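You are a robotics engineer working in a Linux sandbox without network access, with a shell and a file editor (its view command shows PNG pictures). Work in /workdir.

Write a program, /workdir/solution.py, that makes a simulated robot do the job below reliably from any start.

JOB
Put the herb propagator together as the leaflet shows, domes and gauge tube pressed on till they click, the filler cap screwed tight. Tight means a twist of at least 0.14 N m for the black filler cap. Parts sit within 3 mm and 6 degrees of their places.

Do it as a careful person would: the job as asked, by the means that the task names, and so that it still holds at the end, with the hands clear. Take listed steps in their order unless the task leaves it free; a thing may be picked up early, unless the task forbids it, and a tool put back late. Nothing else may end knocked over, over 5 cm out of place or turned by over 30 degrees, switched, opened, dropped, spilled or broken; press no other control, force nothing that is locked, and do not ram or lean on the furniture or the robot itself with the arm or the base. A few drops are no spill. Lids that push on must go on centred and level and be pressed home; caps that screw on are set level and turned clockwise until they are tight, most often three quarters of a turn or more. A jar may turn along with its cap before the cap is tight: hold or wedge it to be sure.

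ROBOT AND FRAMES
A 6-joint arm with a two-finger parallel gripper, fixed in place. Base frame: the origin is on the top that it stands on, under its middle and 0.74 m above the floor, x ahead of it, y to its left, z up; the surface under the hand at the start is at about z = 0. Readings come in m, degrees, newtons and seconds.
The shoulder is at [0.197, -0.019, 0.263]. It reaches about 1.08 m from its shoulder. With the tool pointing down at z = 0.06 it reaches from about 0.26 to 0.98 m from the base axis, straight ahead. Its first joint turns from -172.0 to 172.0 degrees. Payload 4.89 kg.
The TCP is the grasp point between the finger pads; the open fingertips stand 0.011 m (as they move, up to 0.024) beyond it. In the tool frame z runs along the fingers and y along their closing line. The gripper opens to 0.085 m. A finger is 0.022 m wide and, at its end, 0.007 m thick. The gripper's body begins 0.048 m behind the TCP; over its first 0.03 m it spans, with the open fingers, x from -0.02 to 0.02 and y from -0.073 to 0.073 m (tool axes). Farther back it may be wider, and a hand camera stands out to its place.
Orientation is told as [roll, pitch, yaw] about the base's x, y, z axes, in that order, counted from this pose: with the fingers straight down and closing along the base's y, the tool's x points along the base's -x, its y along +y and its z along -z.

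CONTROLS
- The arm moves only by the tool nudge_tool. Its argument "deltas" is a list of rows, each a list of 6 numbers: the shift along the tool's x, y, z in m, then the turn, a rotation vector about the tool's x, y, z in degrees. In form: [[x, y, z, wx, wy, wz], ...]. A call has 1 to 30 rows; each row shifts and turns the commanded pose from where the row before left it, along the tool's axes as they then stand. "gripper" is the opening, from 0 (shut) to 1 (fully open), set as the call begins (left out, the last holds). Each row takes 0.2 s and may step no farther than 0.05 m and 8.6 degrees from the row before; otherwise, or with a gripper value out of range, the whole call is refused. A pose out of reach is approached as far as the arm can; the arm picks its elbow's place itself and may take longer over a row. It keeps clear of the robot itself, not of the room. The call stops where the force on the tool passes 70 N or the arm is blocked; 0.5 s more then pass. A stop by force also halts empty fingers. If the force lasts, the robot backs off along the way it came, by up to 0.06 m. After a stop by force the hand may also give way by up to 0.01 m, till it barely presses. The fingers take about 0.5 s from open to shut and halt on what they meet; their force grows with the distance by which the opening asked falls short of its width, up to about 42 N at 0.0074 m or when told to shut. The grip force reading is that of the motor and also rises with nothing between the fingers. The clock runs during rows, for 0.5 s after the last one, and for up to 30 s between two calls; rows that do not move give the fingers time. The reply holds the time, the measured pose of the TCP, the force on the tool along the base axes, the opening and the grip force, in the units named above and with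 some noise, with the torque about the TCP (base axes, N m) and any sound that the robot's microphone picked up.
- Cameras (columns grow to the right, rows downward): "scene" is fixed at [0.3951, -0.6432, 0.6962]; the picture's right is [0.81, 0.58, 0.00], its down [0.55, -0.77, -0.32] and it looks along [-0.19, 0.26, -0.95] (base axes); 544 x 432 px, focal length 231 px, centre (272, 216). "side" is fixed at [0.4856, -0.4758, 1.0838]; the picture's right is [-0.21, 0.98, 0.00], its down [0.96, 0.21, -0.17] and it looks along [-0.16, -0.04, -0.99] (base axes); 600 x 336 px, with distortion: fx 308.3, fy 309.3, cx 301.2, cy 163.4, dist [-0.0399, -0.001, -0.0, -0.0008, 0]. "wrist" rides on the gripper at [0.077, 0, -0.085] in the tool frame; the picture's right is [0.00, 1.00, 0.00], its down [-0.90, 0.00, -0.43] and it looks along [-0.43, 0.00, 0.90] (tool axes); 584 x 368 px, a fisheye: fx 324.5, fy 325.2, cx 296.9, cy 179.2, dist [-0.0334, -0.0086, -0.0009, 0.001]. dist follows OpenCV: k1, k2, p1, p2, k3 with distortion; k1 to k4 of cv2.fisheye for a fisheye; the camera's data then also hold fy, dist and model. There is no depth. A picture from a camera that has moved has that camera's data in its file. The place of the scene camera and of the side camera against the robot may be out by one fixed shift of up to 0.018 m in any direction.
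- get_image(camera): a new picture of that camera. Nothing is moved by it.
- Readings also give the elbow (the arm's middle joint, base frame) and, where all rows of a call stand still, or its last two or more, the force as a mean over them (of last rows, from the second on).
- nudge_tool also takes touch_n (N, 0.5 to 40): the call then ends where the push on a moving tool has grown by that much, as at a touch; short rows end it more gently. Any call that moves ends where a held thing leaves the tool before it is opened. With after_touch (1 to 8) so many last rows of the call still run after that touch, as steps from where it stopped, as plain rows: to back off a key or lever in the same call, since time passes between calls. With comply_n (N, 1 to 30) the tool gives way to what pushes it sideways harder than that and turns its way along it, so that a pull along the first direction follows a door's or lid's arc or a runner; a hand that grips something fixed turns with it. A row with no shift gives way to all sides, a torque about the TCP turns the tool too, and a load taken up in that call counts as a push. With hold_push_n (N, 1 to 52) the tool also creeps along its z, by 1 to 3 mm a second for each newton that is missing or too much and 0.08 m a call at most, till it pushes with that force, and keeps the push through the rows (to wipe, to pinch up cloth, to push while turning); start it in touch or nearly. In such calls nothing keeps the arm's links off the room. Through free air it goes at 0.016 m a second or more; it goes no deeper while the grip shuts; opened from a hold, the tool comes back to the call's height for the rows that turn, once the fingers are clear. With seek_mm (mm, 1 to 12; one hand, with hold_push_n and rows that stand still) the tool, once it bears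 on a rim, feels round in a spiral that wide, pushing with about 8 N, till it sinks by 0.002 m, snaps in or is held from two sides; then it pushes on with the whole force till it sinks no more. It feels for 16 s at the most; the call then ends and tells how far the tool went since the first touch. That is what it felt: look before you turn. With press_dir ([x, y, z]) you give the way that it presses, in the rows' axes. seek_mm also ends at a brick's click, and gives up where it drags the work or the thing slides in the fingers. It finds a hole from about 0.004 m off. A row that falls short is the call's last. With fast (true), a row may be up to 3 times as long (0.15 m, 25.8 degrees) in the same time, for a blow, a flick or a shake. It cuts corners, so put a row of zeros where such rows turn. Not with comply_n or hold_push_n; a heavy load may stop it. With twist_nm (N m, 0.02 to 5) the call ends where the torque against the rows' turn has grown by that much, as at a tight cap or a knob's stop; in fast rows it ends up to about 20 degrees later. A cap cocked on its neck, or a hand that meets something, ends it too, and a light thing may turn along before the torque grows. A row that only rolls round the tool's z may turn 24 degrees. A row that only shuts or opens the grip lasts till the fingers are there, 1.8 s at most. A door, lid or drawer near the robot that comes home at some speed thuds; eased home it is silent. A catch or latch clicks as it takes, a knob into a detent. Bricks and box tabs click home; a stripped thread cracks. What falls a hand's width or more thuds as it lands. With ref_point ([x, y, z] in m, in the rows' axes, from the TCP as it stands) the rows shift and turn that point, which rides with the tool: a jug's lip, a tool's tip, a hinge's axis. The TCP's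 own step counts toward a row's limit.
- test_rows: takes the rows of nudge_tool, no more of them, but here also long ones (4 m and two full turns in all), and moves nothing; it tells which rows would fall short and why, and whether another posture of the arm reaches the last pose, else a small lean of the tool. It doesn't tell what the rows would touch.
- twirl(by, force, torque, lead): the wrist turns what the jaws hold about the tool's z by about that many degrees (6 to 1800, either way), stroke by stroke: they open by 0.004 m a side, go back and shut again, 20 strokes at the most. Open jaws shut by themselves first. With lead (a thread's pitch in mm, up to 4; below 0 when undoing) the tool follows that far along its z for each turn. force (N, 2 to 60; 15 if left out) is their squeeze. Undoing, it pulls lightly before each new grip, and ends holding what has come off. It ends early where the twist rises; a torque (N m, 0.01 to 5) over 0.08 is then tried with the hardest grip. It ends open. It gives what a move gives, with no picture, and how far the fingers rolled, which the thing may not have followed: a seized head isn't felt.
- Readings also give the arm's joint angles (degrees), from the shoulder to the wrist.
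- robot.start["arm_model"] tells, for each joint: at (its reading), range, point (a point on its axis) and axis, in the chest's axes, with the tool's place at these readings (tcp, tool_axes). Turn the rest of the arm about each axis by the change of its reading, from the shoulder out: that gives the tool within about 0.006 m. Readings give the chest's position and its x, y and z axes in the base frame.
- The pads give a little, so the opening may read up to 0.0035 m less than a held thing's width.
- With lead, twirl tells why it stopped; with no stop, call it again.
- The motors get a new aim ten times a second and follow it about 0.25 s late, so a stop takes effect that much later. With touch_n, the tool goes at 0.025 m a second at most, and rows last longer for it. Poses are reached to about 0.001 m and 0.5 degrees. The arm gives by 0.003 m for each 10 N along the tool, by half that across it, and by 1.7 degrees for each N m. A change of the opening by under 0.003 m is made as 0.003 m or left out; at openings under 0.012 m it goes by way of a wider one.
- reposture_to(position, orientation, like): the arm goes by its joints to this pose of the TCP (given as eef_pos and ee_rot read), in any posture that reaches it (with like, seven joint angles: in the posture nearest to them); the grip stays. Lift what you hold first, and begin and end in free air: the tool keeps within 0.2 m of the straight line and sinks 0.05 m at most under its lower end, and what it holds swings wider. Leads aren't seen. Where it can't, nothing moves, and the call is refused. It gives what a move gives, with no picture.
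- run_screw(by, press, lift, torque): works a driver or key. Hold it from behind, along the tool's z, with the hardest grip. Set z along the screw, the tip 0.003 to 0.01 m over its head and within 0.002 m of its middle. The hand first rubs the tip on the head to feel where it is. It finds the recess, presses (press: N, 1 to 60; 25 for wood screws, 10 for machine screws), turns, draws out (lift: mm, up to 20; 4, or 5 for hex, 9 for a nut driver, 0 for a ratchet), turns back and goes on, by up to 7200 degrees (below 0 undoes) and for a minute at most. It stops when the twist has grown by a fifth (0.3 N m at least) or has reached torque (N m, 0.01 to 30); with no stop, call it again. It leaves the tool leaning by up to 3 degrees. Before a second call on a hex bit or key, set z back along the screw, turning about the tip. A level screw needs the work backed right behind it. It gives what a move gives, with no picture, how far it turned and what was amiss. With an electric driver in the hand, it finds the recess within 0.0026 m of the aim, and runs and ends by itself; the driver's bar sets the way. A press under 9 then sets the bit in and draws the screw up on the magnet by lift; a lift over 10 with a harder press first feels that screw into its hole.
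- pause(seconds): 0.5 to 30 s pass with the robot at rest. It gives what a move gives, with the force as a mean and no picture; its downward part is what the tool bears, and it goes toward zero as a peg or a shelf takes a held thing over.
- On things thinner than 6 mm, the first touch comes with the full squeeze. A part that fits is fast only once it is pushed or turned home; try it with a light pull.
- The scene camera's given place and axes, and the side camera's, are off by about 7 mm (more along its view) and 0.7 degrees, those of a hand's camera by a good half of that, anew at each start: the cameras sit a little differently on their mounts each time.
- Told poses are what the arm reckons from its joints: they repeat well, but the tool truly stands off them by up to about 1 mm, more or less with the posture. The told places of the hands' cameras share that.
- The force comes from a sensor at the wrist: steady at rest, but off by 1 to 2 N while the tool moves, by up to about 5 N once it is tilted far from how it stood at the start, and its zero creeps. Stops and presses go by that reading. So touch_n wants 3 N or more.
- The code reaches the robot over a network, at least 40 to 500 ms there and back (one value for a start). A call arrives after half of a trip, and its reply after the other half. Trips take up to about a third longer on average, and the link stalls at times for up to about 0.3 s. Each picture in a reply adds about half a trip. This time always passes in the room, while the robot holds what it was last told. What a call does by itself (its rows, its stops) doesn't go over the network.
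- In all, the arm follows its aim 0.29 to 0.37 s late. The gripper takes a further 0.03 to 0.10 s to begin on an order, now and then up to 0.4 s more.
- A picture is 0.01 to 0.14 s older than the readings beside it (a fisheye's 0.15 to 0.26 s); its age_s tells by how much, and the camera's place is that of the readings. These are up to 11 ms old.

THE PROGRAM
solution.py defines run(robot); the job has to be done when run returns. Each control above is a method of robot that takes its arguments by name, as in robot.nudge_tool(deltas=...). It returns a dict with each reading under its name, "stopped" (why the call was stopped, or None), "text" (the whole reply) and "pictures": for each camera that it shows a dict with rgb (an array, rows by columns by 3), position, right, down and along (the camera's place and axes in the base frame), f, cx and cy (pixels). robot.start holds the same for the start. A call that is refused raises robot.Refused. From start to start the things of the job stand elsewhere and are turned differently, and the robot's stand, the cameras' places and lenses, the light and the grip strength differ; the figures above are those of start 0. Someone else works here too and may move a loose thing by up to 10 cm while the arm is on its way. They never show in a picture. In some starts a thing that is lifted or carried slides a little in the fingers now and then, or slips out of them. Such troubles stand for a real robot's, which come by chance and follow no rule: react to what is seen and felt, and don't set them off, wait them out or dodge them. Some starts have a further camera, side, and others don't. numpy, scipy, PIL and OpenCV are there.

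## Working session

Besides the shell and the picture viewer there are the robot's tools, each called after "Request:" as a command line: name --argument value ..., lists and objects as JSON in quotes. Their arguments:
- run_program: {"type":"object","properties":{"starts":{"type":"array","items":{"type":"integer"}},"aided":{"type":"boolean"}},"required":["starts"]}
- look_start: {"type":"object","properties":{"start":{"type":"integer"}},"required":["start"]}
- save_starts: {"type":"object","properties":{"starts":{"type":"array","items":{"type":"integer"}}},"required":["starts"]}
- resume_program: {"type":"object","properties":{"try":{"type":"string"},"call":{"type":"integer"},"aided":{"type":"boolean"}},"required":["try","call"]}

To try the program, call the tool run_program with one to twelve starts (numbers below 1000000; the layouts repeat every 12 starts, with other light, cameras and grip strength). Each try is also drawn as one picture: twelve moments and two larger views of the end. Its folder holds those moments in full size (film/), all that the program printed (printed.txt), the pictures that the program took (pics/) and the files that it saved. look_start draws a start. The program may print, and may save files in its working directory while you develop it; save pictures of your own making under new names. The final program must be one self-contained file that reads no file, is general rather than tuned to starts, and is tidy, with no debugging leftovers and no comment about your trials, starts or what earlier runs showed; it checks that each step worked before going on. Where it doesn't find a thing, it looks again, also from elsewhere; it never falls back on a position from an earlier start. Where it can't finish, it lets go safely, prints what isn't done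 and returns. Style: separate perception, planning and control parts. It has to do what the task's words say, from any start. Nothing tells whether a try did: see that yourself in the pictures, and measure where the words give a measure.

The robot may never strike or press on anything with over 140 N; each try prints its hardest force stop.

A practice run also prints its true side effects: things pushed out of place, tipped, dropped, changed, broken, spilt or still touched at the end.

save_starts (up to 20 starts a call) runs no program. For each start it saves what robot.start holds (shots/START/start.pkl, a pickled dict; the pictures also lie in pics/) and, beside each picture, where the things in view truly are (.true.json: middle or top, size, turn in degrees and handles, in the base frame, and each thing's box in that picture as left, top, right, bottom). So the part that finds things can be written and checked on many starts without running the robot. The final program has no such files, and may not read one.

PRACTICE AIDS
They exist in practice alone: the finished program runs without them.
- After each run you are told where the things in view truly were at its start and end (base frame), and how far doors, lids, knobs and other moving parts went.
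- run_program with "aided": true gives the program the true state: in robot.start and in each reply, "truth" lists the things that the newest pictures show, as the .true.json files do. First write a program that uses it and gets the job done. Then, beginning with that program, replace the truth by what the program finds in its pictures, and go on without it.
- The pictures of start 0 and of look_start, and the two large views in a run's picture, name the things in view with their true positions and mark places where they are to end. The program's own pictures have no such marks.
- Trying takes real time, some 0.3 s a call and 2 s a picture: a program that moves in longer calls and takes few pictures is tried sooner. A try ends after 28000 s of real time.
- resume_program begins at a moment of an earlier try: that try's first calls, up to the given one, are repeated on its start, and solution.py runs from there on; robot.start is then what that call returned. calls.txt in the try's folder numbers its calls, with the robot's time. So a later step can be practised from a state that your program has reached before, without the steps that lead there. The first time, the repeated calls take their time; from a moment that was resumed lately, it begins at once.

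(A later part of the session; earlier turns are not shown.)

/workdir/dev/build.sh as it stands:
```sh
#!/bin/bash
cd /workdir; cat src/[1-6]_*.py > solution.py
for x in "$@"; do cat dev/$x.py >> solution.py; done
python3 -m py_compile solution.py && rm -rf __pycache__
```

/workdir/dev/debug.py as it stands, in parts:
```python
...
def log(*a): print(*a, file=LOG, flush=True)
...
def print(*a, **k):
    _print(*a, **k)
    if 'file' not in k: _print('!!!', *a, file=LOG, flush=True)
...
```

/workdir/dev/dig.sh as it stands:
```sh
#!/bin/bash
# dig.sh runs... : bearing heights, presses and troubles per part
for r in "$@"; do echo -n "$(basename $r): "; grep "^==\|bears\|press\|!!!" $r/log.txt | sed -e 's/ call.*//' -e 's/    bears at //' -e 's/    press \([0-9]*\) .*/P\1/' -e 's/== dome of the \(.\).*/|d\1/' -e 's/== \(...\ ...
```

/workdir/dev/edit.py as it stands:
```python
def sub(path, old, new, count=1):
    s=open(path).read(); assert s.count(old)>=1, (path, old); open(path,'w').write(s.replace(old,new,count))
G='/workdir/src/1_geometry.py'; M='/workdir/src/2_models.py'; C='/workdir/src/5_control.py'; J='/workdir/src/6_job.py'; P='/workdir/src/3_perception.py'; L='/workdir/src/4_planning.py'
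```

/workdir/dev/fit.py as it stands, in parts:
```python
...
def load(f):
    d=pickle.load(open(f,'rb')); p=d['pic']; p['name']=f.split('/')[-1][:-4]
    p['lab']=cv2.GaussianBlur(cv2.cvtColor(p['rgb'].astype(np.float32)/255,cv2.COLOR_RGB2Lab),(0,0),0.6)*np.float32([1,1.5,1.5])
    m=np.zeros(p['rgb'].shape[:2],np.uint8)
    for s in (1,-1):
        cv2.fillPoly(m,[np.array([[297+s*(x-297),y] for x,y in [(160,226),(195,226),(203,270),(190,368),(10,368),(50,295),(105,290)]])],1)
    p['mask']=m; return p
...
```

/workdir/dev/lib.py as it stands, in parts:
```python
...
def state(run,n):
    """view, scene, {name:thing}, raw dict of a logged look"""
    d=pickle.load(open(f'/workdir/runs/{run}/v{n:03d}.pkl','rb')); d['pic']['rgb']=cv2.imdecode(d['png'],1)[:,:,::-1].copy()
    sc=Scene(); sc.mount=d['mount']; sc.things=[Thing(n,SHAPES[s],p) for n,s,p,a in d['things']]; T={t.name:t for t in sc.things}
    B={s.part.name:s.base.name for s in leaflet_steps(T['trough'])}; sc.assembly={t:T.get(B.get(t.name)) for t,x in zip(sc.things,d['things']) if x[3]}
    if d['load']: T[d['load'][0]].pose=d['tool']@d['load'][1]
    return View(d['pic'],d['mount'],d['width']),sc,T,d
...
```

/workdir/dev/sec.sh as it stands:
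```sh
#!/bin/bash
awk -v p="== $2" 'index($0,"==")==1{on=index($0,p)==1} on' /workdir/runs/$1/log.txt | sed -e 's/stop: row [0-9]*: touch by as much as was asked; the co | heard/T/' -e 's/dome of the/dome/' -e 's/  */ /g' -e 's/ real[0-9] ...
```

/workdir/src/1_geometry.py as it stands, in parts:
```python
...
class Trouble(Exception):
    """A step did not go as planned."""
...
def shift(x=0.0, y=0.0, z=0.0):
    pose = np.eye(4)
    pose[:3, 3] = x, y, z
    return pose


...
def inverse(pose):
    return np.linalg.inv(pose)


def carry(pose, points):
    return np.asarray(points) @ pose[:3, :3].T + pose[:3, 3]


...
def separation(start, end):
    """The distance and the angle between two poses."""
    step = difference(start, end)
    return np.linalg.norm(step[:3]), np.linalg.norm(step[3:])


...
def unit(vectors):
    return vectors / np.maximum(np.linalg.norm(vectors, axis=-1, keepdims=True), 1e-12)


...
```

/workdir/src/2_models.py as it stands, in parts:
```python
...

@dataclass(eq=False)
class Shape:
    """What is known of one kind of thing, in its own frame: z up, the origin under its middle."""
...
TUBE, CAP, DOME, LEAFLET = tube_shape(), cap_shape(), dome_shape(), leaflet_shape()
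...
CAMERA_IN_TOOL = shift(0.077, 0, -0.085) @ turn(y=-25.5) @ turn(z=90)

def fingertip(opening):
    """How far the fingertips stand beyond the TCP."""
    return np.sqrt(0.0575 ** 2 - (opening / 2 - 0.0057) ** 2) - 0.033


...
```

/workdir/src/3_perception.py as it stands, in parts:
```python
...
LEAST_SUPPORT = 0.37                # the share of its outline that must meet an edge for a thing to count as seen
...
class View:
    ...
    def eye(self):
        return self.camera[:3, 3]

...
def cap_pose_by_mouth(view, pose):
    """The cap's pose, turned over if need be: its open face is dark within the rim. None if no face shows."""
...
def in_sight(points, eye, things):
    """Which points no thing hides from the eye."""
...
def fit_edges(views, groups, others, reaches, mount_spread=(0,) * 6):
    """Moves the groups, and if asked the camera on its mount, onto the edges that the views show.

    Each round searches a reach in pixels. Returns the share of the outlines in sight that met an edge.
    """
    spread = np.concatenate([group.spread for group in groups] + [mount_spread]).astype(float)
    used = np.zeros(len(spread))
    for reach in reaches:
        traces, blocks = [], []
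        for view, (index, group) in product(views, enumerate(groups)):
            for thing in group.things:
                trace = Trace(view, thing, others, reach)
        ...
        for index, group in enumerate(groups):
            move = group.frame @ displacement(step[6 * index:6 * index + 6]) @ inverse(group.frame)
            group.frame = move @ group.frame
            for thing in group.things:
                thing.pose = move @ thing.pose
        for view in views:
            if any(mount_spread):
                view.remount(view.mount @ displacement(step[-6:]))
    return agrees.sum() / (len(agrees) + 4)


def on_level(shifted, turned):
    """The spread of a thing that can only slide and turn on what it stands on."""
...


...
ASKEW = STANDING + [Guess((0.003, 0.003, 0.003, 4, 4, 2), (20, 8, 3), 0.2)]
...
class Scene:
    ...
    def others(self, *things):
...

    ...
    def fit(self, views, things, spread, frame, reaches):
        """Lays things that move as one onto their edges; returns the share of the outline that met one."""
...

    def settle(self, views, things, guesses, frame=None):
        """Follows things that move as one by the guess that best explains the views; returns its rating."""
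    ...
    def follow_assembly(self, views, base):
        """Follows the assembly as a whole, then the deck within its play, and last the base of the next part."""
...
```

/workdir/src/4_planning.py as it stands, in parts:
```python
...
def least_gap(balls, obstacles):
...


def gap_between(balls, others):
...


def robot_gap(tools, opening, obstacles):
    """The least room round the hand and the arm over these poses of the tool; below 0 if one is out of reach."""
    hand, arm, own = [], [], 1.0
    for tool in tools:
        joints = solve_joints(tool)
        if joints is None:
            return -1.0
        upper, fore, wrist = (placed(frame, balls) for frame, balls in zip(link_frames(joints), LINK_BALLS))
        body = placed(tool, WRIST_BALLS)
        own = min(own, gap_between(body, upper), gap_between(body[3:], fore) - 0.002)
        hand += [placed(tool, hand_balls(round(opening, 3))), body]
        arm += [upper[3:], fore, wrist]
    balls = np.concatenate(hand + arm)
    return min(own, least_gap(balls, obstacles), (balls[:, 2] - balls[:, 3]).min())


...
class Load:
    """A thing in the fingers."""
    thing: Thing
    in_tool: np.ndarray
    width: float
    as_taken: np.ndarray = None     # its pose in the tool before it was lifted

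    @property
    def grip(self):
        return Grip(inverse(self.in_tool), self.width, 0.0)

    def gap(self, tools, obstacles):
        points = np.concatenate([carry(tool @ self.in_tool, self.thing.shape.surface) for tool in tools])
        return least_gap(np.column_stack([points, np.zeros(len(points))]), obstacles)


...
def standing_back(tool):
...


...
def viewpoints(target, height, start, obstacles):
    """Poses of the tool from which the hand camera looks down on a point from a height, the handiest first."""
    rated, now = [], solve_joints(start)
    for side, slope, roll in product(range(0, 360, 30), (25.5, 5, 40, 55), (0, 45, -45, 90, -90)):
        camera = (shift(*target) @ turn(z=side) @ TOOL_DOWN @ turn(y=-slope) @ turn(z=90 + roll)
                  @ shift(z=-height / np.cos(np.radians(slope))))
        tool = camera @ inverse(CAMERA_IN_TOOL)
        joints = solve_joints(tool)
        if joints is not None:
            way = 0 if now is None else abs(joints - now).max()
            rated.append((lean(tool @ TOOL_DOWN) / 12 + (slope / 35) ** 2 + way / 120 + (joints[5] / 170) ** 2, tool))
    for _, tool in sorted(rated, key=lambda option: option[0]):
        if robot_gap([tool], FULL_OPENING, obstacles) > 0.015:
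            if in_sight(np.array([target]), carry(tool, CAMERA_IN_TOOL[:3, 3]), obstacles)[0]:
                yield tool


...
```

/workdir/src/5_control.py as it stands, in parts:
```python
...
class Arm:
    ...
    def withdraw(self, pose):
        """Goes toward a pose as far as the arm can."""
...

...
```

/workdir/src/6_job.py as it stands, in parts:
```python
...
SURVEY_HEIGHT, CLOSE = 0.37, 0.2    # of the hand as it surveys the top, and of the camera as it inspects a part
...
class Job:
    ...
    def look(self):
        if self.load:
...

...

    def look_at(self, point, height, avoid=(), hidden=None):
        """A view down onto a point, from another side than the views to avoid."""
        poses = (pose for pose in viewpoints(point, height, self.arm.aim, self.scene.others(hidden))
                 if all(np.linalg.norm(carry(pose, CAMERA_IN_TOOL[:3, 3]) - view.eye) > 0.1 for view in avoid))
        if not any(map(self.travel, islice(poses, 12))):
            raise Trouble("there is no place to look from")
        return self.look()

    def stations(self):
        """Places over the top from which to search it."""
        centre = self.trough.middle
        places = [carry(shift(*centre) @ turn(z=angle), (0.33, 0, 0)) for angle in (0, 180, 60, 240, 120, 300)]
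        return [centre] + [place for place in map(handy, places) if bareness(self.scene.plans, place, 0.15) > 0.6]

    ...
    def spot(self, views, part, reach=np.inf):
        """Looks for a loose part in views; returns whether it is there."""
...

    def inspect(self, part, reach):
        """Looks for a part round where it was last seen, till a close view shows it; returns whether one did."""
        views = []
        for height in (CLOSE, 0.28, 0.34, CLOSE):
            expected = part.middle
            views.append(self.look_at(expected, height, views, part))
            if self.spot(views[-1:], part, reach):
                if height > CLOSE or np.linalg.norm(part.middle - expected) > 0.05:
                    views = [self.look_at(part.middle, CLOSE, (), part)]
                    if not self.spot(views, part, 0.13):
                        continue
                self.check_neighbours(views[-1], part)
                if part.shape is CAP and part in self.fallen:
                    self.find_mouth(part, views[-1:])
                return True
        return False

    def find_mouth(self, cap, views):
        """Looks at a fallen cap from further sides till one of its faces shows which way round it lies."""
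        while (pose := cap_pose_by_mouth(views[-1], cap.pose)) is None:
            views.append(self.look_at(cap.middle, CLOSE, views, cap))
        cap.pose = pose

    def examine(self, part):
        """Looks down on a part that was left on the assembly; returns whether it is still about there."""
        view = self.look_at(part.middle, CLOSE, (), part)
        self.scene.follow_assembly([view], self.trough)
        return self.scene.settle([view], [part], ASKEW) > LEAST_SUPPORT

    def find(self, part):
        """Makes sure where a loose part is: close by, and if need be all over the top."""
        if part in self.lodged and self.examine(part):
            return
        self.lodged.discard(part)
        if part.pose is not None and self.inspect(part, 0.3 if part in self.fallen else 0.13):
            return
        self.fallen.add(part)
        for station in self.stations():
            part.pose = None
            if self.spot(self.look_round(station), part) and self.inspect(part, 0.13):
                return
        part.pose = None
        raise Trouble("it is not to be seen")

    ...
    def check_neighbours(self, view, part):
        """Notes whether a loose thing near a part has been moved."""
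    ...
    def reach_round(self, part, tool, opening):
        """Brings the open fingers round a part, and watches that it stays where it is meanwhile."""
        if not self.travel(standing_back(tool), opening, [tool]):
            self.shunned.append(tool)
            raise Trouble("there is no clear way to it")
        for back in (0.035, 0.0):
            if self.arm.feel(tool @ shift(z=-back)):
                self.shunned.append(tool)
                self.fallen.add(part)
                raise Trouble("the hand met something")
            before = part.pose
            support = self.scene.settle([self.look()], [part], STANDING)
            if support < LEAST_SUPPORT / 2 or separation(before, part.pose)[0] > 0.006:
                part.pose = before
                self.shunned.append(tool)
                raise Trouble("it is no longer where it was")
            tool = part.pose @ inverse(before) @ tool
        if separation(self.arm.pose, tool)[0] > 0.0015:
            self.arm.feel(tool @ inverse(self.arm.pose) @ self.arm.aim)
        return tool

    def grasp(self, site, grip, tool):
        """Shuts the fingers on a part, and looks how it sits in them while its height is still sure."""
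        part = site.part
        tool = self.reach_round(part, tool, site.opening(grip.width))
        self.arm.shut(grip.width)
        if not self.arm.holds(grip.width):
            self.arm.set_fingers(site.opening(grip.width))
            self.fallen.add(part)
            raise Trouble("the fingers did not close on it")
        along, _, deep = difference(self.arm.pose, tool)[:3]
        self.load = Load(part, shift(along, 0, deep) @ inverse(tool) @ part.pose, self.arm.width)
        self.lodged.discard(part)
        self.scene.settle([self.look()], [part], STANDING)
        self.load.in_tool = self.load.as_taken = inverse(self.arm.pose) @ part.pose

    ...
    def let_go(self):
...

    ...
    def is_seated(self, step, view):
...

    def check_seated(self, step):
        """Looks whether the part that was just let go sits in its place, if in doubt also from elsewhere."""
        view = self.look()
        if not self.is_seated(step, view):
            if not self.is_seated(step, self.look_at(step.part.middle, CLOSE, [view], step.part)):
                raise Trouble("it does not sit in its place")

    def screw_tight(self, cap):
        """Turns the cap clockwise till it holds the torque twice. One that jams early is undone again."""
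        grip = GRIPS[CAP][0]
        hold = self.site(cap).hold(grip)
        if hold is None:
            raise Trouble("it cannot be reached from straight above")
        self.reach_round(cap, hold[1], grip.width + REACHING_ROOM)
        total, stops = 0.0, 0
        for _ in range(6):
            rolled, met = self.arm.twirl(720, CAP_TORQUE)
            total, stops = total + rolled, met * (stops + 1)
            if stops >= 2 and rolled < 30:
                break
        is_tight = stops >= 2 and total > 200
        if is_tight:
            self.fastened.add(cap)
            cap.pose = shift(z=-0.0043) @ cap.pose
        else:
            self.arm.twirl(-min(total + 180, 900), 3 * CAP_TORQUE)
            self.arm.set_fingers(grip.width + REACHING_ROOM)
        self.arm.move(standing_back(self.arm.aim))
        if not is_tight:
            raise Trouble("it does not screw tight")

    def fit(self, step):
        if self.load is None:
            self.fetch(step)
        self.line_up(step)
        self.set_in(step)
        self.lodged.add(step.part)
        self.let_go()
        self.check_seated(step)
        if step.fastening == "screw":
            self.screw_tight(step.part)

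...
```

```bash
cd /workdir && cat > dev/stat1.py <<'EOF'
import glob,re,sys,collections,numpy as np
R=collections.defaultdict(list)
for f in sorted(sum([glob.glob(f'/workdir/runs/{r}_*/log.txt') for r in sys.argv[1:]],[])):
    L=open(f).read().split('\n')
    for i,l in enumerate(L):
        m=re.match(r'  grasp (.*?) (\d+) \(',l)
        if m:
            fits=[]
            for k in L[i+1:i+9]:
                if k.startswith('!!!') or 'width' in k: break
                mm=re.match(r'    fit .*>(-?[\d.]+) (\S+) (\S+) (\S+)',k)
                if mm: fits.append(float(mm[1]))
            name=m[1].split()[0] if 'pot' not in m[1] or 'dome' in m[1] or 'deck' in m[1] else 'POT'
            R[name].append((fits[:2],f.split('/')[-2],m[2]))
for n,v in R.items():
    for j in (0,1):
        x=sorted((f[j],r,g) for f,r,g in v if len(f)>j)
        print(n,j,len(x),'median %.2f'%np.median([a[0] for a in x]),' '.join('%.2f(%s#%s)'%(a,r[1:].replace('_start','/'),g) for a,r,g in x[:6]))
EOF
python3 dev/stat1.py 027 029 030
```

```text
wick 0 26 median 0.94 0.26(30/52#0) 0.73(29/9#0) 0.77(27/25#63) 0.85(30/54#36) 0.86(30/57#36) 0.93(27/25#0)
wick 1 26 median 0.95 0.30(30/52#0) 0.67(29/9#0) 0.80(27/25#63) 0.81(27/44#0) 0.90(27/25#0) 0.91(27/43#94)
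float 0 23 median 0.91 0.48(29/10#14) 0.68(29/10#20) 0.86(30/49#6) 0.87(30/54#0) 0.88(27/25#6) 0.89(30/59#0)
float 1 23 median 0.90 0.40(29/10#20) 0.70(29/10#14) 0.81(30/49#6) 0.83(27/25#6) 0.85(29/10#0) 0.88(27/43#0)
pot 0 21 median 0.95 0.89(29/9#1) 0.89(30/49#0) 0.89(30/50#1) 0.91(27/39#0) 0.91(27/43#1) 0.91(30/57#1)
pot 1 21 median 0.92 0.84(27/39#0) 0.84(30/53#0) 0.87(27/43#1) 0.89(29/9#1) 0.89(29/9#1) 0.90(27/41#0)
gauge 0 34 median 0.90 0.03(30/53#10) 0.43(27/43#7) 0.44(30/55#7) 0.52(30/56#7) 0.54(27/44#7) 0.57(29/9#7)
gauge 1 33 median 0.79 0.41(30/55#7) 0.45(27/44#7) 0.45(30/59#31) 0.52(30/56#7) 0.54(30/48#13) 0.55(27/43#7)
filler 0 24 median 0.91 0.43(29/9#11) 0.61(29/10#7) 0.63(29/9#8) 0.74(30/56#8) 0.78(27/44#8) 0.87(27/43#1)
filler 1 24 median 0.85 0.57(29/9#8) 0.61(30/56#8) 0.65(29/9#11) 0.67(29/10#7) 0.78(27/43#1) 0.81(27/44#8)
POT 0 63 median 0.87 0.06(27/41#2) 0.07(30/57#0) 0.46(29/10#6) 0.63(29/10#8) 0.78(30/54#0) 0.79(27/43#0)
POT 1 61 median 0.87 0.40(29/10#6) 0.72(29/9#8) 0.72(30/48#5) 0.75(30/53#5) 0.77(27/41#5) 0.79(27/36#5)
dome 0 62 median 0.87 0.05(29/10#0) 0.70(27/25#1) 0.70(30/54#1) 0.73(30/56#11) 0.74(27/39#1) 0.75(30/51#1)
dome 1 61 median 0.80 0.62(27/43#4) 0.63(30/54#0) 0.71(30/56#0) 0.72(29/9#8) 0.73(30/54#0) 0.74(30/56#11)
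```

```bash
cd /workdir && cat dev/ov.py dev/raw.py; python3 dev/ov.py 030_start52 10:wick 11:wick 15:wick 16:wick 2>&1 | tail -3
```

```text
# ov.py run n[:name,...] ... -> dev/a.png montage with overlays
import sys; exec(open('/workdir/dev/lib.py').read())
run=sys.argv[1]; ims=[]
for a in sys.argv[2:]:
    n,_,names=a.partition(':'); v,sc,T,d=state(run,int(n))
    th=[t for t in sc.others() if names and any(k in t.name for k in names.split(','))]
    im=overlay(v,th,sc.others(),sc=2 if len(sys.argv)<5 else 1)
    cv2.putText(im,n,(5,20),0,0.7,(0,0,255),2); ims.append(im)
per=1 if len(ims)<3 else 2
while len(ims)%per: ims.append(0*ims[0])
cv2.imwrite('/workdir/dev/a.png',np.vstack([np.hstack(ims[i:i+per]) for i in range(0,len(ims),per)]))
# raw.py run:n:name[:zoom] ... -> raw crops round the TRUE place of a thing (gamma lifted) -> dev/a.png
import sys; exec(open('/workdir/dev/lib.py').read())
tiles=[]
for a in sys.argv[1:]:
    r,n,name,*z=a.split(':'); z=float(z[0]) if z else 3; v,sc,T,d=state(r,int(n))
    c=[t['centre'] for t in d['truth'] if name in t['name']] or [t.middle for t in sc.others() if name in t.name]; c=min(c,key=lambda p:np.linalg.norm(p-d['tool'][:3,3]))
    im=cv2.resize(v.picture['rgb'][:,:,::-1],None,fx=z,fy=z,interpolation=cv2.INTER_CUBIC); im=np.uint8(255*(im/255.)**0.6)
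    c=(v.project(np.array(c))*z).astype(int); x=np.clip(c[0]-170,0,im.shape[1]-340); y=np.clip(c[1]-140,0,im.shape[0]-280)
    t=im[y:y+280,x:x+340].copy(); cv2.putText(t,a,(3,14),0,.45,(0,0,255),1); tiles.append(t)
per=min(4,len(tiles))
while len(tiles)%per: tiles.append(0*tiles[0])
cv2.imwrite('/workdir/dev/a.png',np.vstack([np.hstack(tiles[i:i+per]) for i in range(0,len(tiles),per)]))
```

View /workdir/dev/a.png

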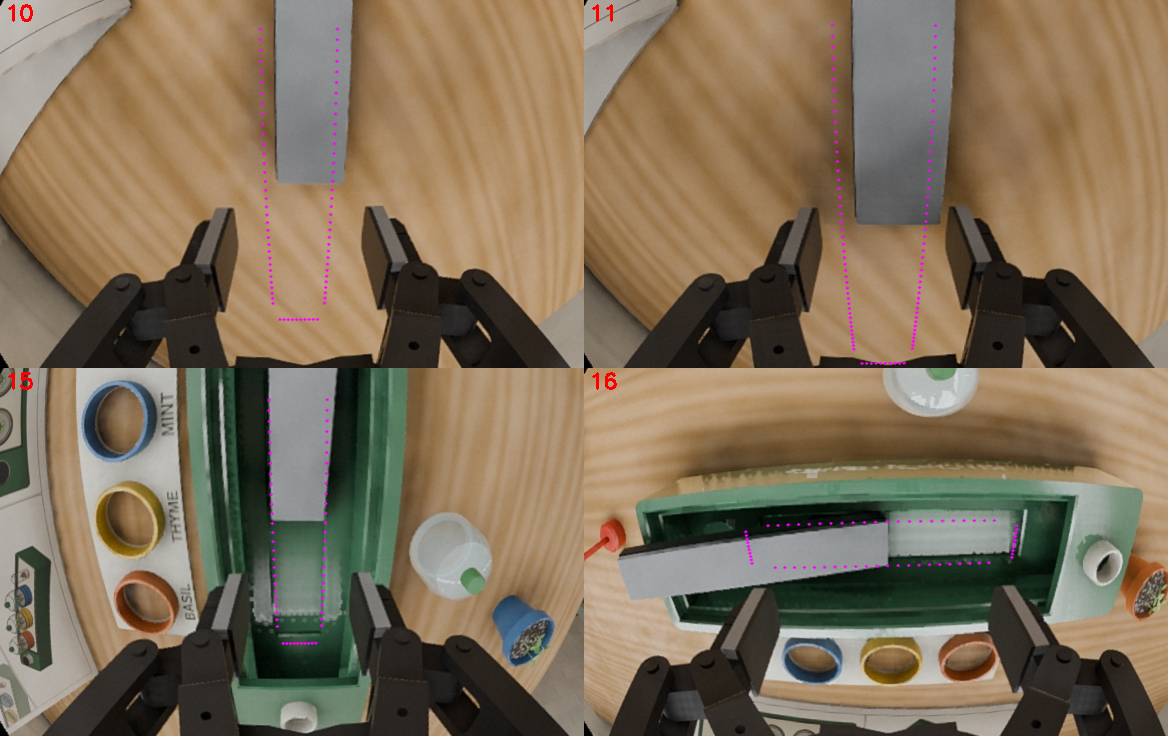

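```bash
cd /workdir && cat > /tmp/e.py <<'EOF'
from edit import *
sub(P, '''    return agrees.sum() / (len(agrees) + 4)
''', '''    return support_of(groups[0].things[0], traces, agrees)
''')
sub(P, '''@dataclass
class Group:''', '''def support_of(thing, traces, agrees):
    """The share of the outlines in sight that met an edge; less for a long thing whose ends are not there."""
    support = agrees.sum() / (len(agrees) + 4)
    lengthwise = (unit(np.concatenate([trace.gradient for trace in traces])) @ thing.pose[:3, 0]) ** 2
    ends = (lengthwise @ agrees + support) / (lengthwise.sum() + 1)
    return min(support, 1.5 * ends) if thing.shape.spin else support


@dataclass
class Group:''')
sub(P, "Each round searches a reach in pixels. Returns the share of the outlines in sight that met an edge.", "Each round searches a reach in pixels. Returns how well the edges support the outcome.")
sub(L, '''    hand, arm, own = [], [], 1.0
''', '''    hand, arm = [], []
''')
sub(L, '''        own = min(own, gap_between(body, upper), gap_between(body[3:], fore) - 0.002)
''', '''        if min(gap_between(body, upper), gap_between(body[3:], fore)) < 0.005:
            return -1.0
''')
sub(L, "    return min(own, least_gap(balls, obstacles),", "    return min(least_gap(balls, obstacles),")
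EOF
PYTHONPATH=dev python3 /tmp/e.py; cat > /tmp/a.py <<'EOF'
exec(open('dev/lib.py').read())
S={}
old=support_of
def support_of(thing,traces,agrees):
    S['old']=agrees.sum()/(len(agrees)+4); return old(thing,traces,agrees)
for run in sorted(glob.glob('runs/030*')):
    run=run[5:]; out=[]
    for f in sorted(glob.glob(f'runs/{run}/v*.pkl'))[8:32]:
        n=int(f[-7:-4]); v,sc,T,d=state(run,n)
        for name in ('wick bar','pot deck','trough'):
            t=T[name]
            if t.pose is None or np.linalg.norm(t.middle-d['tool'][:3,3])>.2: continue
            p=t.pose; S['old']=0; r=sc.fit([v],[t],on_level(.002,1),shift(*t.middle),(12,4,3)); t.pose=p
            if S['old']-r>0.03: out.append('%d%s:%.2f>%.2f'%(n,name[0],S['old'],r))
    print(run,' '.join(out))
EOF
python3 /tmp/a.py
```

```text
030_start48 27w:0.61>0.30
030_start49 27w:0.59>0.11
030_start50 27w:0.58>0.12
030_start51 27w:0.58>0.11
030_start52 10w:0.41>0.24 15w:0.52>0.12
030_start53 27t:0.82>0.75
030_start54 27w:0.59>0.11
030_start55 31w:0.58>0.11
030_start56 27w:0.61>0.24
030_start57 27w:0.61>0.11
030_start58 27w:0.43>0.09
030_start59 
```

```bash
cd /workdir && cat > /tmp/e.py <<'EOF'
from edit import *
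sub(J, "support < LEAST_SUPPORT / 2 or", "support < 0.8 * LEAST_SUPPORT or")
sub(J, '''        if self.load is None:
            if self.arm.aim[2, 3] < 0.17:
                self.arm.withdraw(standing_back(self.arm.aim))
            return
''', '''        if self.load is None:
            if self.arm.aim[2, 3] < 0.17:
                self.arm.withdraw(standing_back(self.arm.aim))
            return
        if separation(self.arm.pose, self.load.taken_at)[0] < 0.001:
            self.shunned.append(self.load.taken_at)
            return self.let_go()
''')
sub(J, '''        self.load = Load(part, shift(along, 0, deep) @ inverse(tool) @ part.pose, self.arm.width)
''', '''        self.load = Load(part, shift(along, 0, deep) @ inverse(tool) @ part.pose, self.arm.width, self.arm.pose)
''')
sub(L, '''    as_taken: np.ndarray = None     # its pose in the tool before it was lifted
''', '''    taken_at: np.ndarray = None     # the pose of the tool as the fingers shut
    as_taken: np.ndarray = None     # its pose in the tool before it was lifted
''')
EOF
PYTHONPATH=dev python3 /tmp/e.py; dev/build.sh debug drop d2 && echo built
```

```text
built
```

Request:
run_program --starts '[9,10,11,3]' --aided true

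```text
start 9: the program ran to its end; ended at 997 s after 607 calls; force stops 0; side effects: none; picture: runs/031_start9/film.png
truly, at the start (base frame, m): green herb trough middle [0.285, -0.52, 0.035], turned 90.0 degrees; felt wick bar middle [0.048, -0.813, 0.009], turned -167.0 degrees; red float middle [0.173, -0.3, 0.034], turned -130.0 degrees; cream pot deck middle [0.163, -0.594, 0.01], turned 91.0 degrees; orange basil pot middle [0.425, -0.513, 0.033], turned 91.0 degrees; yellow thyme pot middle [0.44, -0.632, 0.033], turned -140.0 degrees; blue mint pot middle [0.288, -0.762, 0.033], turned -110.0 degrees; clear dome middle [0.424, -0.278, 0.031], turned 111.0 degrees; clear dome middle [0.143, -0.386, 0.031], turned -14.0 degrees; clear dome middle [0.403, -0.382, 0.031], turned -104.0 degrees; clear gauge tube middle [0.257, -0.06, 0.013], turned 94.0 degrees; black filler cap middle [0.303, -0.227, 0.008], turned 175.0 degrees
truly, at the end (base frame, m): green herb trough middle [0.285, -0.522, 0.035], turned 90.0 degrees; felt wick bar middle [0.286, -0.521, 0.015], turned -90.0 degrees; red float middle [0.285, -0.386, 0.04], turned -126.0 degrees; cream pot deck middle [0.286, -0.492, 0.056], turned 90.0 degrees; orange basil pot middle [0.286, -0.594, 0.058], turned 58.0 degrees; yellow thyme pot middle [0.286, -0.521, 0.058], turned 176.0 degrees; blue mint pot middle [0.285, -0.449, 0.058], turned -93.0 degrees; clear dome middle [0.286, -0.521, 0.103], turned 96.0 degrees; clear dome middle [0.285, -0.449, 0.103], turned 16.0 degrees; clear dome middle [0.286, -0.594, 0.103], turned -119.0 degrees; clear gauge tube middle [0.285, -0.386, 0.076], turned 94.0 degrees; black filler cap middle [0.286, -0.662, 0.065],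 turned 27.0 degrees; herb propagator leaflet middle [-0.064, -0.52, 0.133], turned 90.0 degrees
wick bar: dropped
float: dropped
pot deck: dropped
gauge tube: dropped
filler cap: dropped
orange pot: dropped
yellow pot: it is no longer where it was
yellow pot: dropped
blue pot: dropped
dome of the orange pot: dropped
dome of the yellow pot: dropped
dome of the blue pot: dropped
The propagator is put together.

start 10: the program crashed; ended at 1917 s after 1049 calls; force stops 0; side effects: none; picture: runs/031_start10/film.png
truly, at the start (base frame, m): green herb trough middle [0.385, -0.563, 0.035], turned 20.0 degrees; felt wick bar middle [0.154, -0.771, 0.009], turned 86.0 degrees; red float middle [0.242, -0.28, 0.034], turned -169.0 degrees; cream pot deck middle [0.143, -0.46, 0.01], turned 89.0 degrees; orange basil pot middle [0.282, -0.732, 0.033], turned 152.0 degrees; yellow thyme pot middle [0.32, -0.873, 0.033], turned 3.0 degrees; blue mint pot middle [0.41, -0.753, 0.033], turned -2.0 degrees; clear dome middle [0.199, -0.123, 0.031], turned -135.0 degrees; clear dome middle [0.437, -0.398, 0.031], turned -164.0 degrees; clear dome middle [0.413, -0.083, 0.031], turned 77.0 degrees; clear gauge tube middle [0.362, -0.288, 0.013], turned 179.0 degrees; black filler cap middle [0.288, -0.374, 0.008], turned -149.0 degrees; herb propagator leaflet middle [-0.025, -0.465, 0.133], turned 89.0 degrees
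truly, at the end (base frame, m): green herb trough middle [0.384, -0.562, 0.035], turned 20.0 degrees; felt wick bar middle [0.384, -0.561, 0.015], turned 19.0 degrees; red float middle [0.511, -0.517, 0.04], turned -167.0 degrees; cream pot deck middle [0.41, -0.551, 0.056], turned 19.0 degrees; orange basil pot middle [0.306, -0.586, 0.082], turned 134.0 degrees; yellow thyme pot middle [0.382, -0.56, 0.058], turned 23.0 degrees; blue mint pot middle [0.451, -0.538, 0.058], turned -29.0 degrees; clear dome middle [0.199, -0.123, 0.031], turned -135.0 degrees; clear dome middle [0.437, -0.398, 0.031], turned -164.0 degrees; clear dome middle [0.413, -0.083, 0.031], turned 77.0 degrees; clear gauge tube middle [0.511, -0.516, 0.076], turned 90.0 degrees; black filler cap middle [0.252, -0.608, 0.065], turned 36.0 degrees
wick bar: dropped
float: dropped
pot deck: dropped
gauge tube: dropped
filler cap: dropped
orange pot: dropped
orange pot: it is not to be seen
orange pot: it is not to be seen
orange pot: it is not to be seen
orange pot: it is not to be seen
orange pot: it is not to be seen
orange pot: it is not to be seen
yellow pot: dropped
blue pot: dropped
Traceback (most recent call last):
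  File "solution.py", line 1868, in run
    Job(robot).run()
    ~~~~~~~~~~~~~~^^
  File "solution.py", line 1859, in run
    self.install(left[0])
    ~~~~~~~~~~~~^^^^^^^^^
  File "solution.py", line 1885, in <lambda>
    old = getattr(owner, name); setattr(owner, name, lambda *a, **k: f(old, *a, **k))
                                                                     ~^^^^^^^^^^^^^^
  File "solution.py", line 1984, in _
    try: old(self, step)
         ~~~^^^^^^^^^^^^
  File "solution.py", line 1885, in <lambda>
    old = getattr(owner, name); setattr(owner, name, lambda *a, **k: f(old, *a, **k))
                                                                     ~^^^^^^^^^^^^^^
  File "solution.py", line 1942, in _
    log('==', step.part.name, 'call', DBG['calls']); old(self, step)
                                                     ~~~^^^^^^^^^^^^
  File "solution.py", line 1838, in install
    self.fit(step)
    ~~~~~~~~^^^^^^
  File "solution.py", line 1799, in fit
    self.fetch(step)
    ~~~~~~~~~~^^^^^^
  File "solution.py", line 1635, in fetch
    transfer = plan_transfer(start, self.seat(step))
                                    ~~~~~~~~~^^^^^^
  File "solution.py", line 1456, in seat
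    return self.site(step.part, step.goal, leaving=True, is_seat=True)
                                ^^^^^^^^^
  File "solution.py", line 1304, in goal
    return self.base.pose @ shift(*np.array(self.seat) * MM)
           ~~~~~~~~~~~~~~~^~~~~~~~~~~~~~~~~~~~~~~~~~~~~~~~~~
ValueError: matmul: Input operand 0 does not have enough dimensions (has 0, gufunc core with signature (n?,k),(k,m?)->(n?,m?) requires 1)

start 11: the program ran to its end; ended at 1025 s after 662 calls; force stops 0; side effects: none; picture: runs/031_start11/film.png
truly, at the start (base frame, m): green herb trough middle [0.324, -0.514, 0.035], turned 91.0 degrees; felt wick bar middle [0.047, -0.821, 0.009], turned 180.0 degrees; red float middle [0.414, -0.26, 0.034], turned 14.0 degrees; cream pot deck middle [0.195, -0.532, 0.01], turned 97.0 degrees; orange basil pot middle [0.507, -0.641, 0.033], turned 24.0 degrees; yellow thyme pot middle [0.417, -0.827, 0.033], turned -127.0 degrees; blue mint pot middle [0.243, -0.76, 0.033], turned -128.0 degrees; clear dome middle [0.344, -0.223, 0.031], turned -3.0 degrees; clear dome middle [0.239, -0.294, 0.031], turned -88.0 degrees; clear dome middle [0.338, -0.133, 0.031], turned 143.0 degrees; clear gauge tube middle [0.178, -0.161, 0.013], turned 62.0 degrees; black filler cap middle [0.165, -0.282, 0.008], turned 48.0 degrees; herb propagator leaflet middle [-0.06, -0.471, 0.133], turned 92.0 degrees
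truly, at the end (base frame, m): green herb trough middle [0.323, -0.516, 0.035], turned 91.0 degrees; felt wick bar middle [0.323, -0.515, 0.015], turned -89.0 degrees; red float middle [0.321, -0.38, 0.04], turned -18.0 degrees; cream pot deck middle [0.323, -0.487, 0.056], turned 91.0 degrees; orange basil pot middle [0.324, -0.587, 0.058], turned -10.0 degrees; yellow thyme pot middle [0.324, -0.516, 0.058], turned -100.0 degrees; blue mint pot middle [0.323, -0.443, 0.058], turned 160.0 degrees; clear dome middle [0.324, -0.516, 0.103], turned -16.0 degrees; clear dome middle [0.324, -0.587, 0.103], turned -85.0 degrees; clear dome middle [0.323, -0.443, 0.103], turned 113.0 degrees; clear gauge tube middle [0.322, -0.38, 0.077], turned 81.0 degrees; black filler cap middle [0.325, -0.656, 0.065], turned -101.0 degrees; herb propagator leaflet middle [-0.06, -0.471, 0.133], turned 92.0 degrees
wick bar: dropped
float: dropped
pot deck: dropped
gauge tube: dropped
gauge tube: there is no place to look from
gauge tube: there is no place to look from
gauge tube: there is no place to look from
gauge tube: there is no place to look from
gauge tube: there is no place to look from
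gauge tube: there is no place to look from
filler cap: dropped
orange pot: dropped
yellow pot: dropped
blue pot: dropped
dome of the orange pot: dropped
dome of the yellow pot: dropped
dome of the blue pot: dropped
The propagator is put together.

start 3: the program ran to its end; ended at 1814 s after 1169 calls; force stops 0; side effects: none; picture: runs/031_start3/film.png
truly, at the start (base frame, m): green herb trough middle [0.395, -0.462, 0.035], turned 172.0 degrees; felt wick bar middle [0.276, -0.853, 0.009], turned -163.0 degrees; red float middle [0.342, -0.167, 0.034], turned -95.0 degrees; cream pot deck middle [0.133, -0.387, 0.01], turned -83.0 degrees; orange basil pot middle [0.154, -0.707, 0.033], turned -4.0 degrees; yellow thyme pot middle [0.376, -0.715, 0.033], turned -101.0 degrees; blue mint pot middle [0.311, -0.604, 0.033], turned 123.0 degrees; clear dome middle [0.3, -0.073, 0.031], turned 144.0 degrees; clear dome middle [0.482, -0.321, 0.031], turned -126.0 degrees; clear dome middle [0.382, -0.306, 0.031], turned 120.0 degrees; clear gauge tube middle [0.283, -0.183, 0.013], turned -6.0 degrees; black filler cap middle [0.244, -0.323, 0.008], turned 35.0 degrees; herb propagator leaflet middle [-0.064, -0.47, 0.133], turned 90.0 degrees
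truly, at the end (base frame, m): green herb trough middle [0.397, -0.461, 0.035], turned 172.0 degrees; felt wick bar middle [0.398, -0.461, 0.015], turned -7.0 degrees; red float middle [0.263, -0.443, 0.04], turned -133.0 degrees; cream pot deck middle [0.368, -0.456, 0.056], turned 172.0 degrees; orange basil pot middle [0.468, -0.468, 0.058], turned -50.0 degrees; yellow thyme pot middle [0.396, -0.46, 0.058], turned -123.0 degrees; blue mint pot middle [0.324, -0.45, 0.058], turned 94.0 degrees; clear dome middle [0.324, -0.45, 0.103], turned 91.0 degrees; clear dome middle [0.396, -0.46, 0.103], turned -147.0 degrees; clear dome middle [0.468, -0.468, 0.103], turned 104.0 degrees; clear gauge tube middle [0.242, -0.415, 0.067], turned -152.0 degrees; black filler cap middle [0.536, -0.479, 0.065], turned -105.0 degrees; herb propagator leaflet middle [-0.064, -0.47, 0.133], turned 90.0 degrees
wick bar: dropped
wick bar: the arm stopped on its way (stopped in row 5: the held thing left the tool; the commanded pose is now the measured one)
float: dropped
pot deck: dropped
gauge tube: dropped
gauge tube: it is not to be seen
gauge tube: it is not to be seen
gauge tube: it is not to be seen
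gauge tube: it is not to be seen
gauge tube: it is not to be seen
gauge tube: it is not to be seen
filler cap: dropped
orange pot: dropped
yellow pot: dropped
blue pot: dropped
dome of the orange pot: dropped
dome of the yellow pot: dropped
dome of the blue pot: dropped
The propagator is put together.
```

```bash
cd /workdir; dev/dig.sh runs/031*; dev/sec.sh 031_start11 gauge | tail -22; dev/sec.sh 031_start10 "orange" | sed -n 12,40p;  dev/sec.sh 031_start3 "gauge" | sed -n 25,50p
```

```text
031_start10: |wic <off3 z15 tilt 0 0.1 |flo <off1 z40 tilt 0 1.3 |pot <off1 z56 tilt 0 0.6 |gau <off3 z77 tilt 0 -0.6 |fil <off1 z70 tilt 0 0.2 |ora <off12 z82 tilt 43 [it is not to be seen] [it is not to be seen] [it is not to be seen] [it is not to be seen] [it is not to be seen] [it is not to be seen] FAILED |yel <off1 z58 tilt 0 0.5 |blu <off1 z58 tilt 0 0.4 |do 

031_start11: |wic <off2 z15 tilt 0 0.0 |flo <off1 z40 tilt 0 0.2 |pot <off1 z56 tilt 0 0.1 |gau -0.8 <off4 z80 tilt 13 [there is no place to look from] [there is no place to look from] [there is no place to look from] [there is no place to look from] [there is no place to look from] [there is no place to look from] FAILED |fil <off1 z70 tilt 0 0.1 |ora <off0 z58 tilt 0 -0.0 |yel <off1 z58 tilt 0 0.4 |blu <off0 z58 tilt 0 0.3 |do <off1 z104 tilt 0 -0.1 |dy <off1 z104 tilt 0 0.3 |db <off2 z104 tilt 0 0.0 OK 

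031_start3: |wic <off1 z15 tilt 0 [the arm stopped on its way (st] -0.2 |flo <off0 z40 tilt 0 0.2 |pot <off2 z56 tilt 0 -0.2 |gau -0.1 <off32 z67 tilt 81 [it is not to be seen] [it is not to be seen] [it is not to be seen] [it is not to be seen] [it is not to be seen] [it is not to be seen] FAILED |fil <off1 z70 tilt 0 0.3 |ora <off2 z58 tilt 0 -0.3 |yel <off1 z58 tilt 0 -0.0 |blu <off2 z58 tilt 0 1.0 |do <off1 z104 tilt 0 4.2 1.8 |dy <off2 z104 tilt 0 0.3 |db <off1 z104 tilt 0 -0.4 OK 

031_start9: |wic <off2 z15 tilt 0 -0.6 |flo <off1 z40 tilt 0 0.0 |pot <off2 z56 tilt 0 -0.1 |gau <off1 z77 tilt 0 -0.2 |fil <off1 z70 tilt 0 0.4 |ora <off2 z58 tilt 0 0.6 |yel [it is no longer where it was] <off1 z58 tilt 0 -0.2 |blu <off1 z58 tilt 0 -0.3 |do <off1 z104 tilt 0 0.6 |dy <off1 z104 tilt 0 0.8 |db <off1 z104 tilt 0 0.3 OK 

 search gauge tube 0.00 None 0.3s
 look 57 (364.4 -304.4 331.3 | h59.9 lean0.3) call 234 t352
 search gauge tube 0.00 None 0.2s
 look 58 (337.7 -368.6 191.6 | h30.1 lean0.1) call 237 t354
 search gauge tube 0.00 None 0.2s
 look 59 (323.4 -513.6 370.0 | h-31.3 lean0.1) call 240 t358
 look 60 (323.4 -513.6 370.0 | h58.8 lean0.2) call 243 t361
 look 61 (323.5 -513.7 369.7 | h148.8 lean0.3) call 246 t365
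 look 62 (323.5 -513.8 369.6 | h-121.2 lean0.2) call 249 t369
 search gauge tube 0.49 (962.5 -198.2 12.3 | h21.9 lean90.0) err[658.7 188.1 -67.7] tilt13 3.3s
 look 63 (488.0 -227.6 369.8 | h-89.1 lean0.1) call 252 t375
 look 64 (487.9 -227.7 370.2 | h-179.0 lean0.1) call 255 t379
 look 65 (487.8 -227.7 369.9 | h90.9 lean0.1) call 258 t383
 look 66 (487.7 -227.7 370.2 | h1.0 lean0.3) call 261 t386
 search gauge tube 0.59 (-126.1 -268.5 12.3 | h1.2 lean90.0) err[-428.1 109.0 -67.7] tilt13 3.6s
!!! gauge tube: there is no place to look from
!!! gauge tube: there is no place to look from
!!! gauge tube: there is no place to look from
!!! gauge tube: there is no place to look from
!!! gauge tube: there is no place to look from
!!! gauge tube: there is no place to look from
!!! FAILED gauge tube
 fit orange pot 1 0.81 >0.81 0.5 0.1 0.0 err[1.0 -1.3 0.0] tilt0
 width 55.5
 MODE seat
 look 75 (316.5 -587.2 152.1 | h94.3 lean0.1) call 309 t564
 INHAND orange pot moved(tool) [ 1.5 -0.9 -0.5] tilt 0 vs 0 w55.5
 fit orange pot 1 0.67/0.67/0.80 >0.67 -0.4 0.0 -0.1 -0.0 0.0 0.0 err[0.6 -1.4 -0.6] tilt0
 fit trough 6 0.97 >0.97 -0.4 0.7 -0.3 err[0.6 -0.6 0.1] tilt0
 fit trough 4 0.95 >0.95 -0.0 -0.0 -0.0 err[0.6 -0.6 0.1] tilt0
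 fit pot deck 2 0.96 >0.96 -0.0 0.0 0.0 err[0.6 -1.5 -0.2] tilt0
 DROP orange pot tilt0 (316.8 -585.9 67.3 | h4.1 lean0.2) call 315
!!! LANDED orange pot off12 z82 tilt 43
!!! orange pot: dropped
 look 76 (316.8 -567.7 172.9 | h90.0 lean0.2) call 320 t581
 fit trough 6 0.94 >0.94 -0.4 -0.2 0.0 err[0.2 -0.8 0.1] tilt0
 fit trough 4 0.93 >0.93 0.2 0.0 0.0 err[0.4 -0.7 0.1] tilt0
 fit pot deck 2 0.93 >0.93 -0.0 -0.0 -0.0 err[1.2 -1.6 -0.2] tilt0
 fit orange pot 1 0.32/0.49/0.46 >0.34 0.0 0.0 0.0 0.0 0.0 -0.0 err[11.9 -0.9 -24.1] tilt43
 look 77 (316.8 -567.8 172.9 | h90.0 lean0.2) call 323 t584
 search orange pot 0.43 (622.9 -589.3 17.1 | h-96.1 lean75.4) err[314.5 -36.1 -56.6] tilt43 1.4s
 look 78 (289.0 -536.7 252.8 | h119.8 lean0.2) call 326 t588
 search orange pot 0.35 (619.6 -572.1 59.1 | h-24.9 lean34.0) err[297.9 20.7 -50.3] tilt43 1.0s
 look 79 (316.7 -500.9 312.7 | h89.8 lean0.1) call 329 t591
 search orange pot 0.50 (629.5 -668.2 59.1 | h37.3 lean34.0) err[309.8 -94.4 -50.3] tilt43 1.3s
 look 80 (298.0 -586.2 172.9 | h-180.0 lean0.2) call 332 t597
 search orange pot 0.37 (619.2 -629.4 17.1 | h89.8 lean75.4) err[314.3 -12.4 -56.6] tilt43 1.4s
 look 81 (384.0 -562.8 370.4 | h-117.0 lean0.3) call 335 t602
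 look 82 (384.0 -562.7 370.1 | h152.8 lean0.1) call 338 t606
 look 83 (384.1 -562.6 369.6 | h62.8 lean0.1) call 341 t610
 look 84 (384.1 -562.6 370.0 | h-27.2 lean0.1) call 344 t615
 look 54 (467.5 -200.5 53.8 | h-178.4 lean45.2) call 222 t348
 fit gauge tube 1 0.90 >0.90 0.7 0.2 -0.1 err[0.8 0.7 -0.7] tilt90
 look 55 (443.2 -201.9 29.4 | h-178.4 lean45.3) call 224 t351
 fit gauge tube 1 0.83 >0.83 0.3 -0.1 -0.0 err[1.0 0.5 -0.7] tilt90
 look 56 (443.3 -201.9 29.4 | h-178.4 lean45.3) call 227 t354
 fit gauge tube 1 0.89 >0.89 -0.2 0.2 -0.1 err[0.8 0.7 0.4] tilt90
 width 24.4
 MODE seat
 look 57 (260.3 -427.7 144.1 | h98.6 lean45.0) call 230 t362
 INHAND gauge tube moved(tool) [-1.2 0.2 -0.6] tilt 1 vs 0 w23.9
 fit gauge tube 1 0.90 >0.90 0.5 0.1 1.7 0.0 -0.1 0.1 err[0.2 0.4 0.4] tilt1
 fit trough 4 0.86 >0.86 -0.2 1.6 0.2 err[0.5 2.6 0.1] tilt0
 fit trough 3 0.88 >0.88 0.1 0.1 0.0 err[0.6 2.6 0.1] tilt0
 fit pot deck 1 0.86/0.87 >0.86 -0.4 0.2 -0.0 err[0.2 2.9 -0.2] tilt0
 DROP gauge tube tilt0 (260.8 -442.8 89.1 | h-81.8 lean0.3) call 233
!!! LANDED gauge tube off32 z67 tilt 81
!!! gauge tube: dropped
 look 58 (262.4 -425.2 192.9 | h90.1 lean0.1) call 239 t377
 fit trough 4 0.97 >0.97 0.6 -0.8 -0.2 err[1.2 1.9 0.1] tilt0
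 fit trough 3 0.93 >0.93 -0.2 0.0 -0.0 err[1.0 1.9 0.1] tilt0
 fit pot deck 1 0.97 >0.97 0.1 -0.0 0.0 err[0.9 2.2 -0.2] tilt0
 fit gauge tube 1 0.03/0.09/0.13 >0.03 -0.0 0.0 0.0 0.0 0.0 -0.0 err[22.5 -23.1 9.5] tilt81
 look 59 (262.4 -425.2 192.8 | h90.1 lean0.1) call 242 t380
 search gauge tube 0.45 (218.7 -423.0 0.0 | h-0.0 lean0.0) err[-19.3 -3.0 -42.0] tilt81 0.3s
 look 60 (233.7 -394.9 272.7 | h120.3 lean0.2) call 245 t382
 search gauge tube 0.00 None 0.2s
```

```bash
cd /workdir && cat > /tmp/e.py <<'EOF'
from edit import *
s=open(J).read()
a=s.index("    def look_at(self, point"); b=s.index("    def stations(self)")
s=s[:a]+'''    def views_of(self, part, *heights):
        """Views down onto a part from these heights, each from another side, as far as the arm gets there."""
        eyes = []
        for height in heights:
            poses = (pose for pose in viewpoints(part.middle, height, self.arm.aim, self.scene.others(part))
                     if all(np.linalg.norm(camera_place(pose) - eye) > 0.1 for eye in eyes))
            if any(map(self.travel, islice(poses, 12))):
                eyes.append(camera_place(self.arm.aim))
                yield self.look()

'''+s[b:]
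a=s.index("    def inspect(self, part"); b=s.index("    def find(self, part)")
s=s[:a]+'''    def inspect(self, part, reach):
        """Looks for a part round where it was last seen, till a close view shows it; returns whether one did."""
        for view in self.views_of(part, CLOSE, 0.28, 0.34, CLOSE):
            expected = part.middle
            if not self.spot([view], part, reach):
                continue
            if view.eye[2] - expected[2] > 1.1 * CLOSE or np.linalg.norm(part.middle - expected) > 0.05:
                view = next(self.views_of(part, CLOSE), None)
                if view is None or not self.spot([view], part, 0.13):
                    continue
            self.check_neighbours(view, part)
            if part.shape is CAP and part in self.fallen:
                self.find_mouth(part)
            return True
        return False

    def find_mouth(self, cap):
        """Looks at a fallen cap from several sides till one of its faces shows which way round it lies."""
        poses = (cap_pose_by_mouth(view, cap.pose) for view in self.views_of(cap, *[CLOSE] * 5))
        cap.pose = next((pose for pose in poses if pose is not None), cap.pose)

    def examine(self, part):
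        """Looks down on a part that was left on the assembly; returns whether it is still about there."""
        for view in self.views_of(part, CLOSE, CLOSE):
            self.scene.follow_assembly([view], self.trough)
            if self.scene.settle([view], [part], ASKEW) > LEAST_SUPPORT:
                return True
        return False

'''+s[b:]
a=s.index("        view = self.look()\n        if not self.is_seated(step, view):"); b=s.index("    def screw_tight")
s=s[:a]+'''        views = chain([self.look()], self.views_of(step.part, CLOSE, CLOSE))
        if not any(self.is_seated(step, view) for view in views):
            raise Trouble("it does not sit in its place")

'''+s[b:]
open(J,'w').write(s)
sub(L, "in_sight(np.array([target]), carry(tool, CAMERA_IN_TOOL[:3, 3]), obstacles)[0]", "in_sight(np.array([target]), camera_place(tool), obstacles)[0]")
sub(M, '''def fingertip(opening):''', '''def camera_place(tool):
    return carry(tool, CAMERA_IN_TOOL[:3, 3])


def fingertip(opening):''')
EOF
PYTHONPATH=dev python3 /tmp/e.py; grep -n "look_at" src/*.py dev/debug.py dev/drop.py; dev/build.sh debug && echo built
```

```text
built
```

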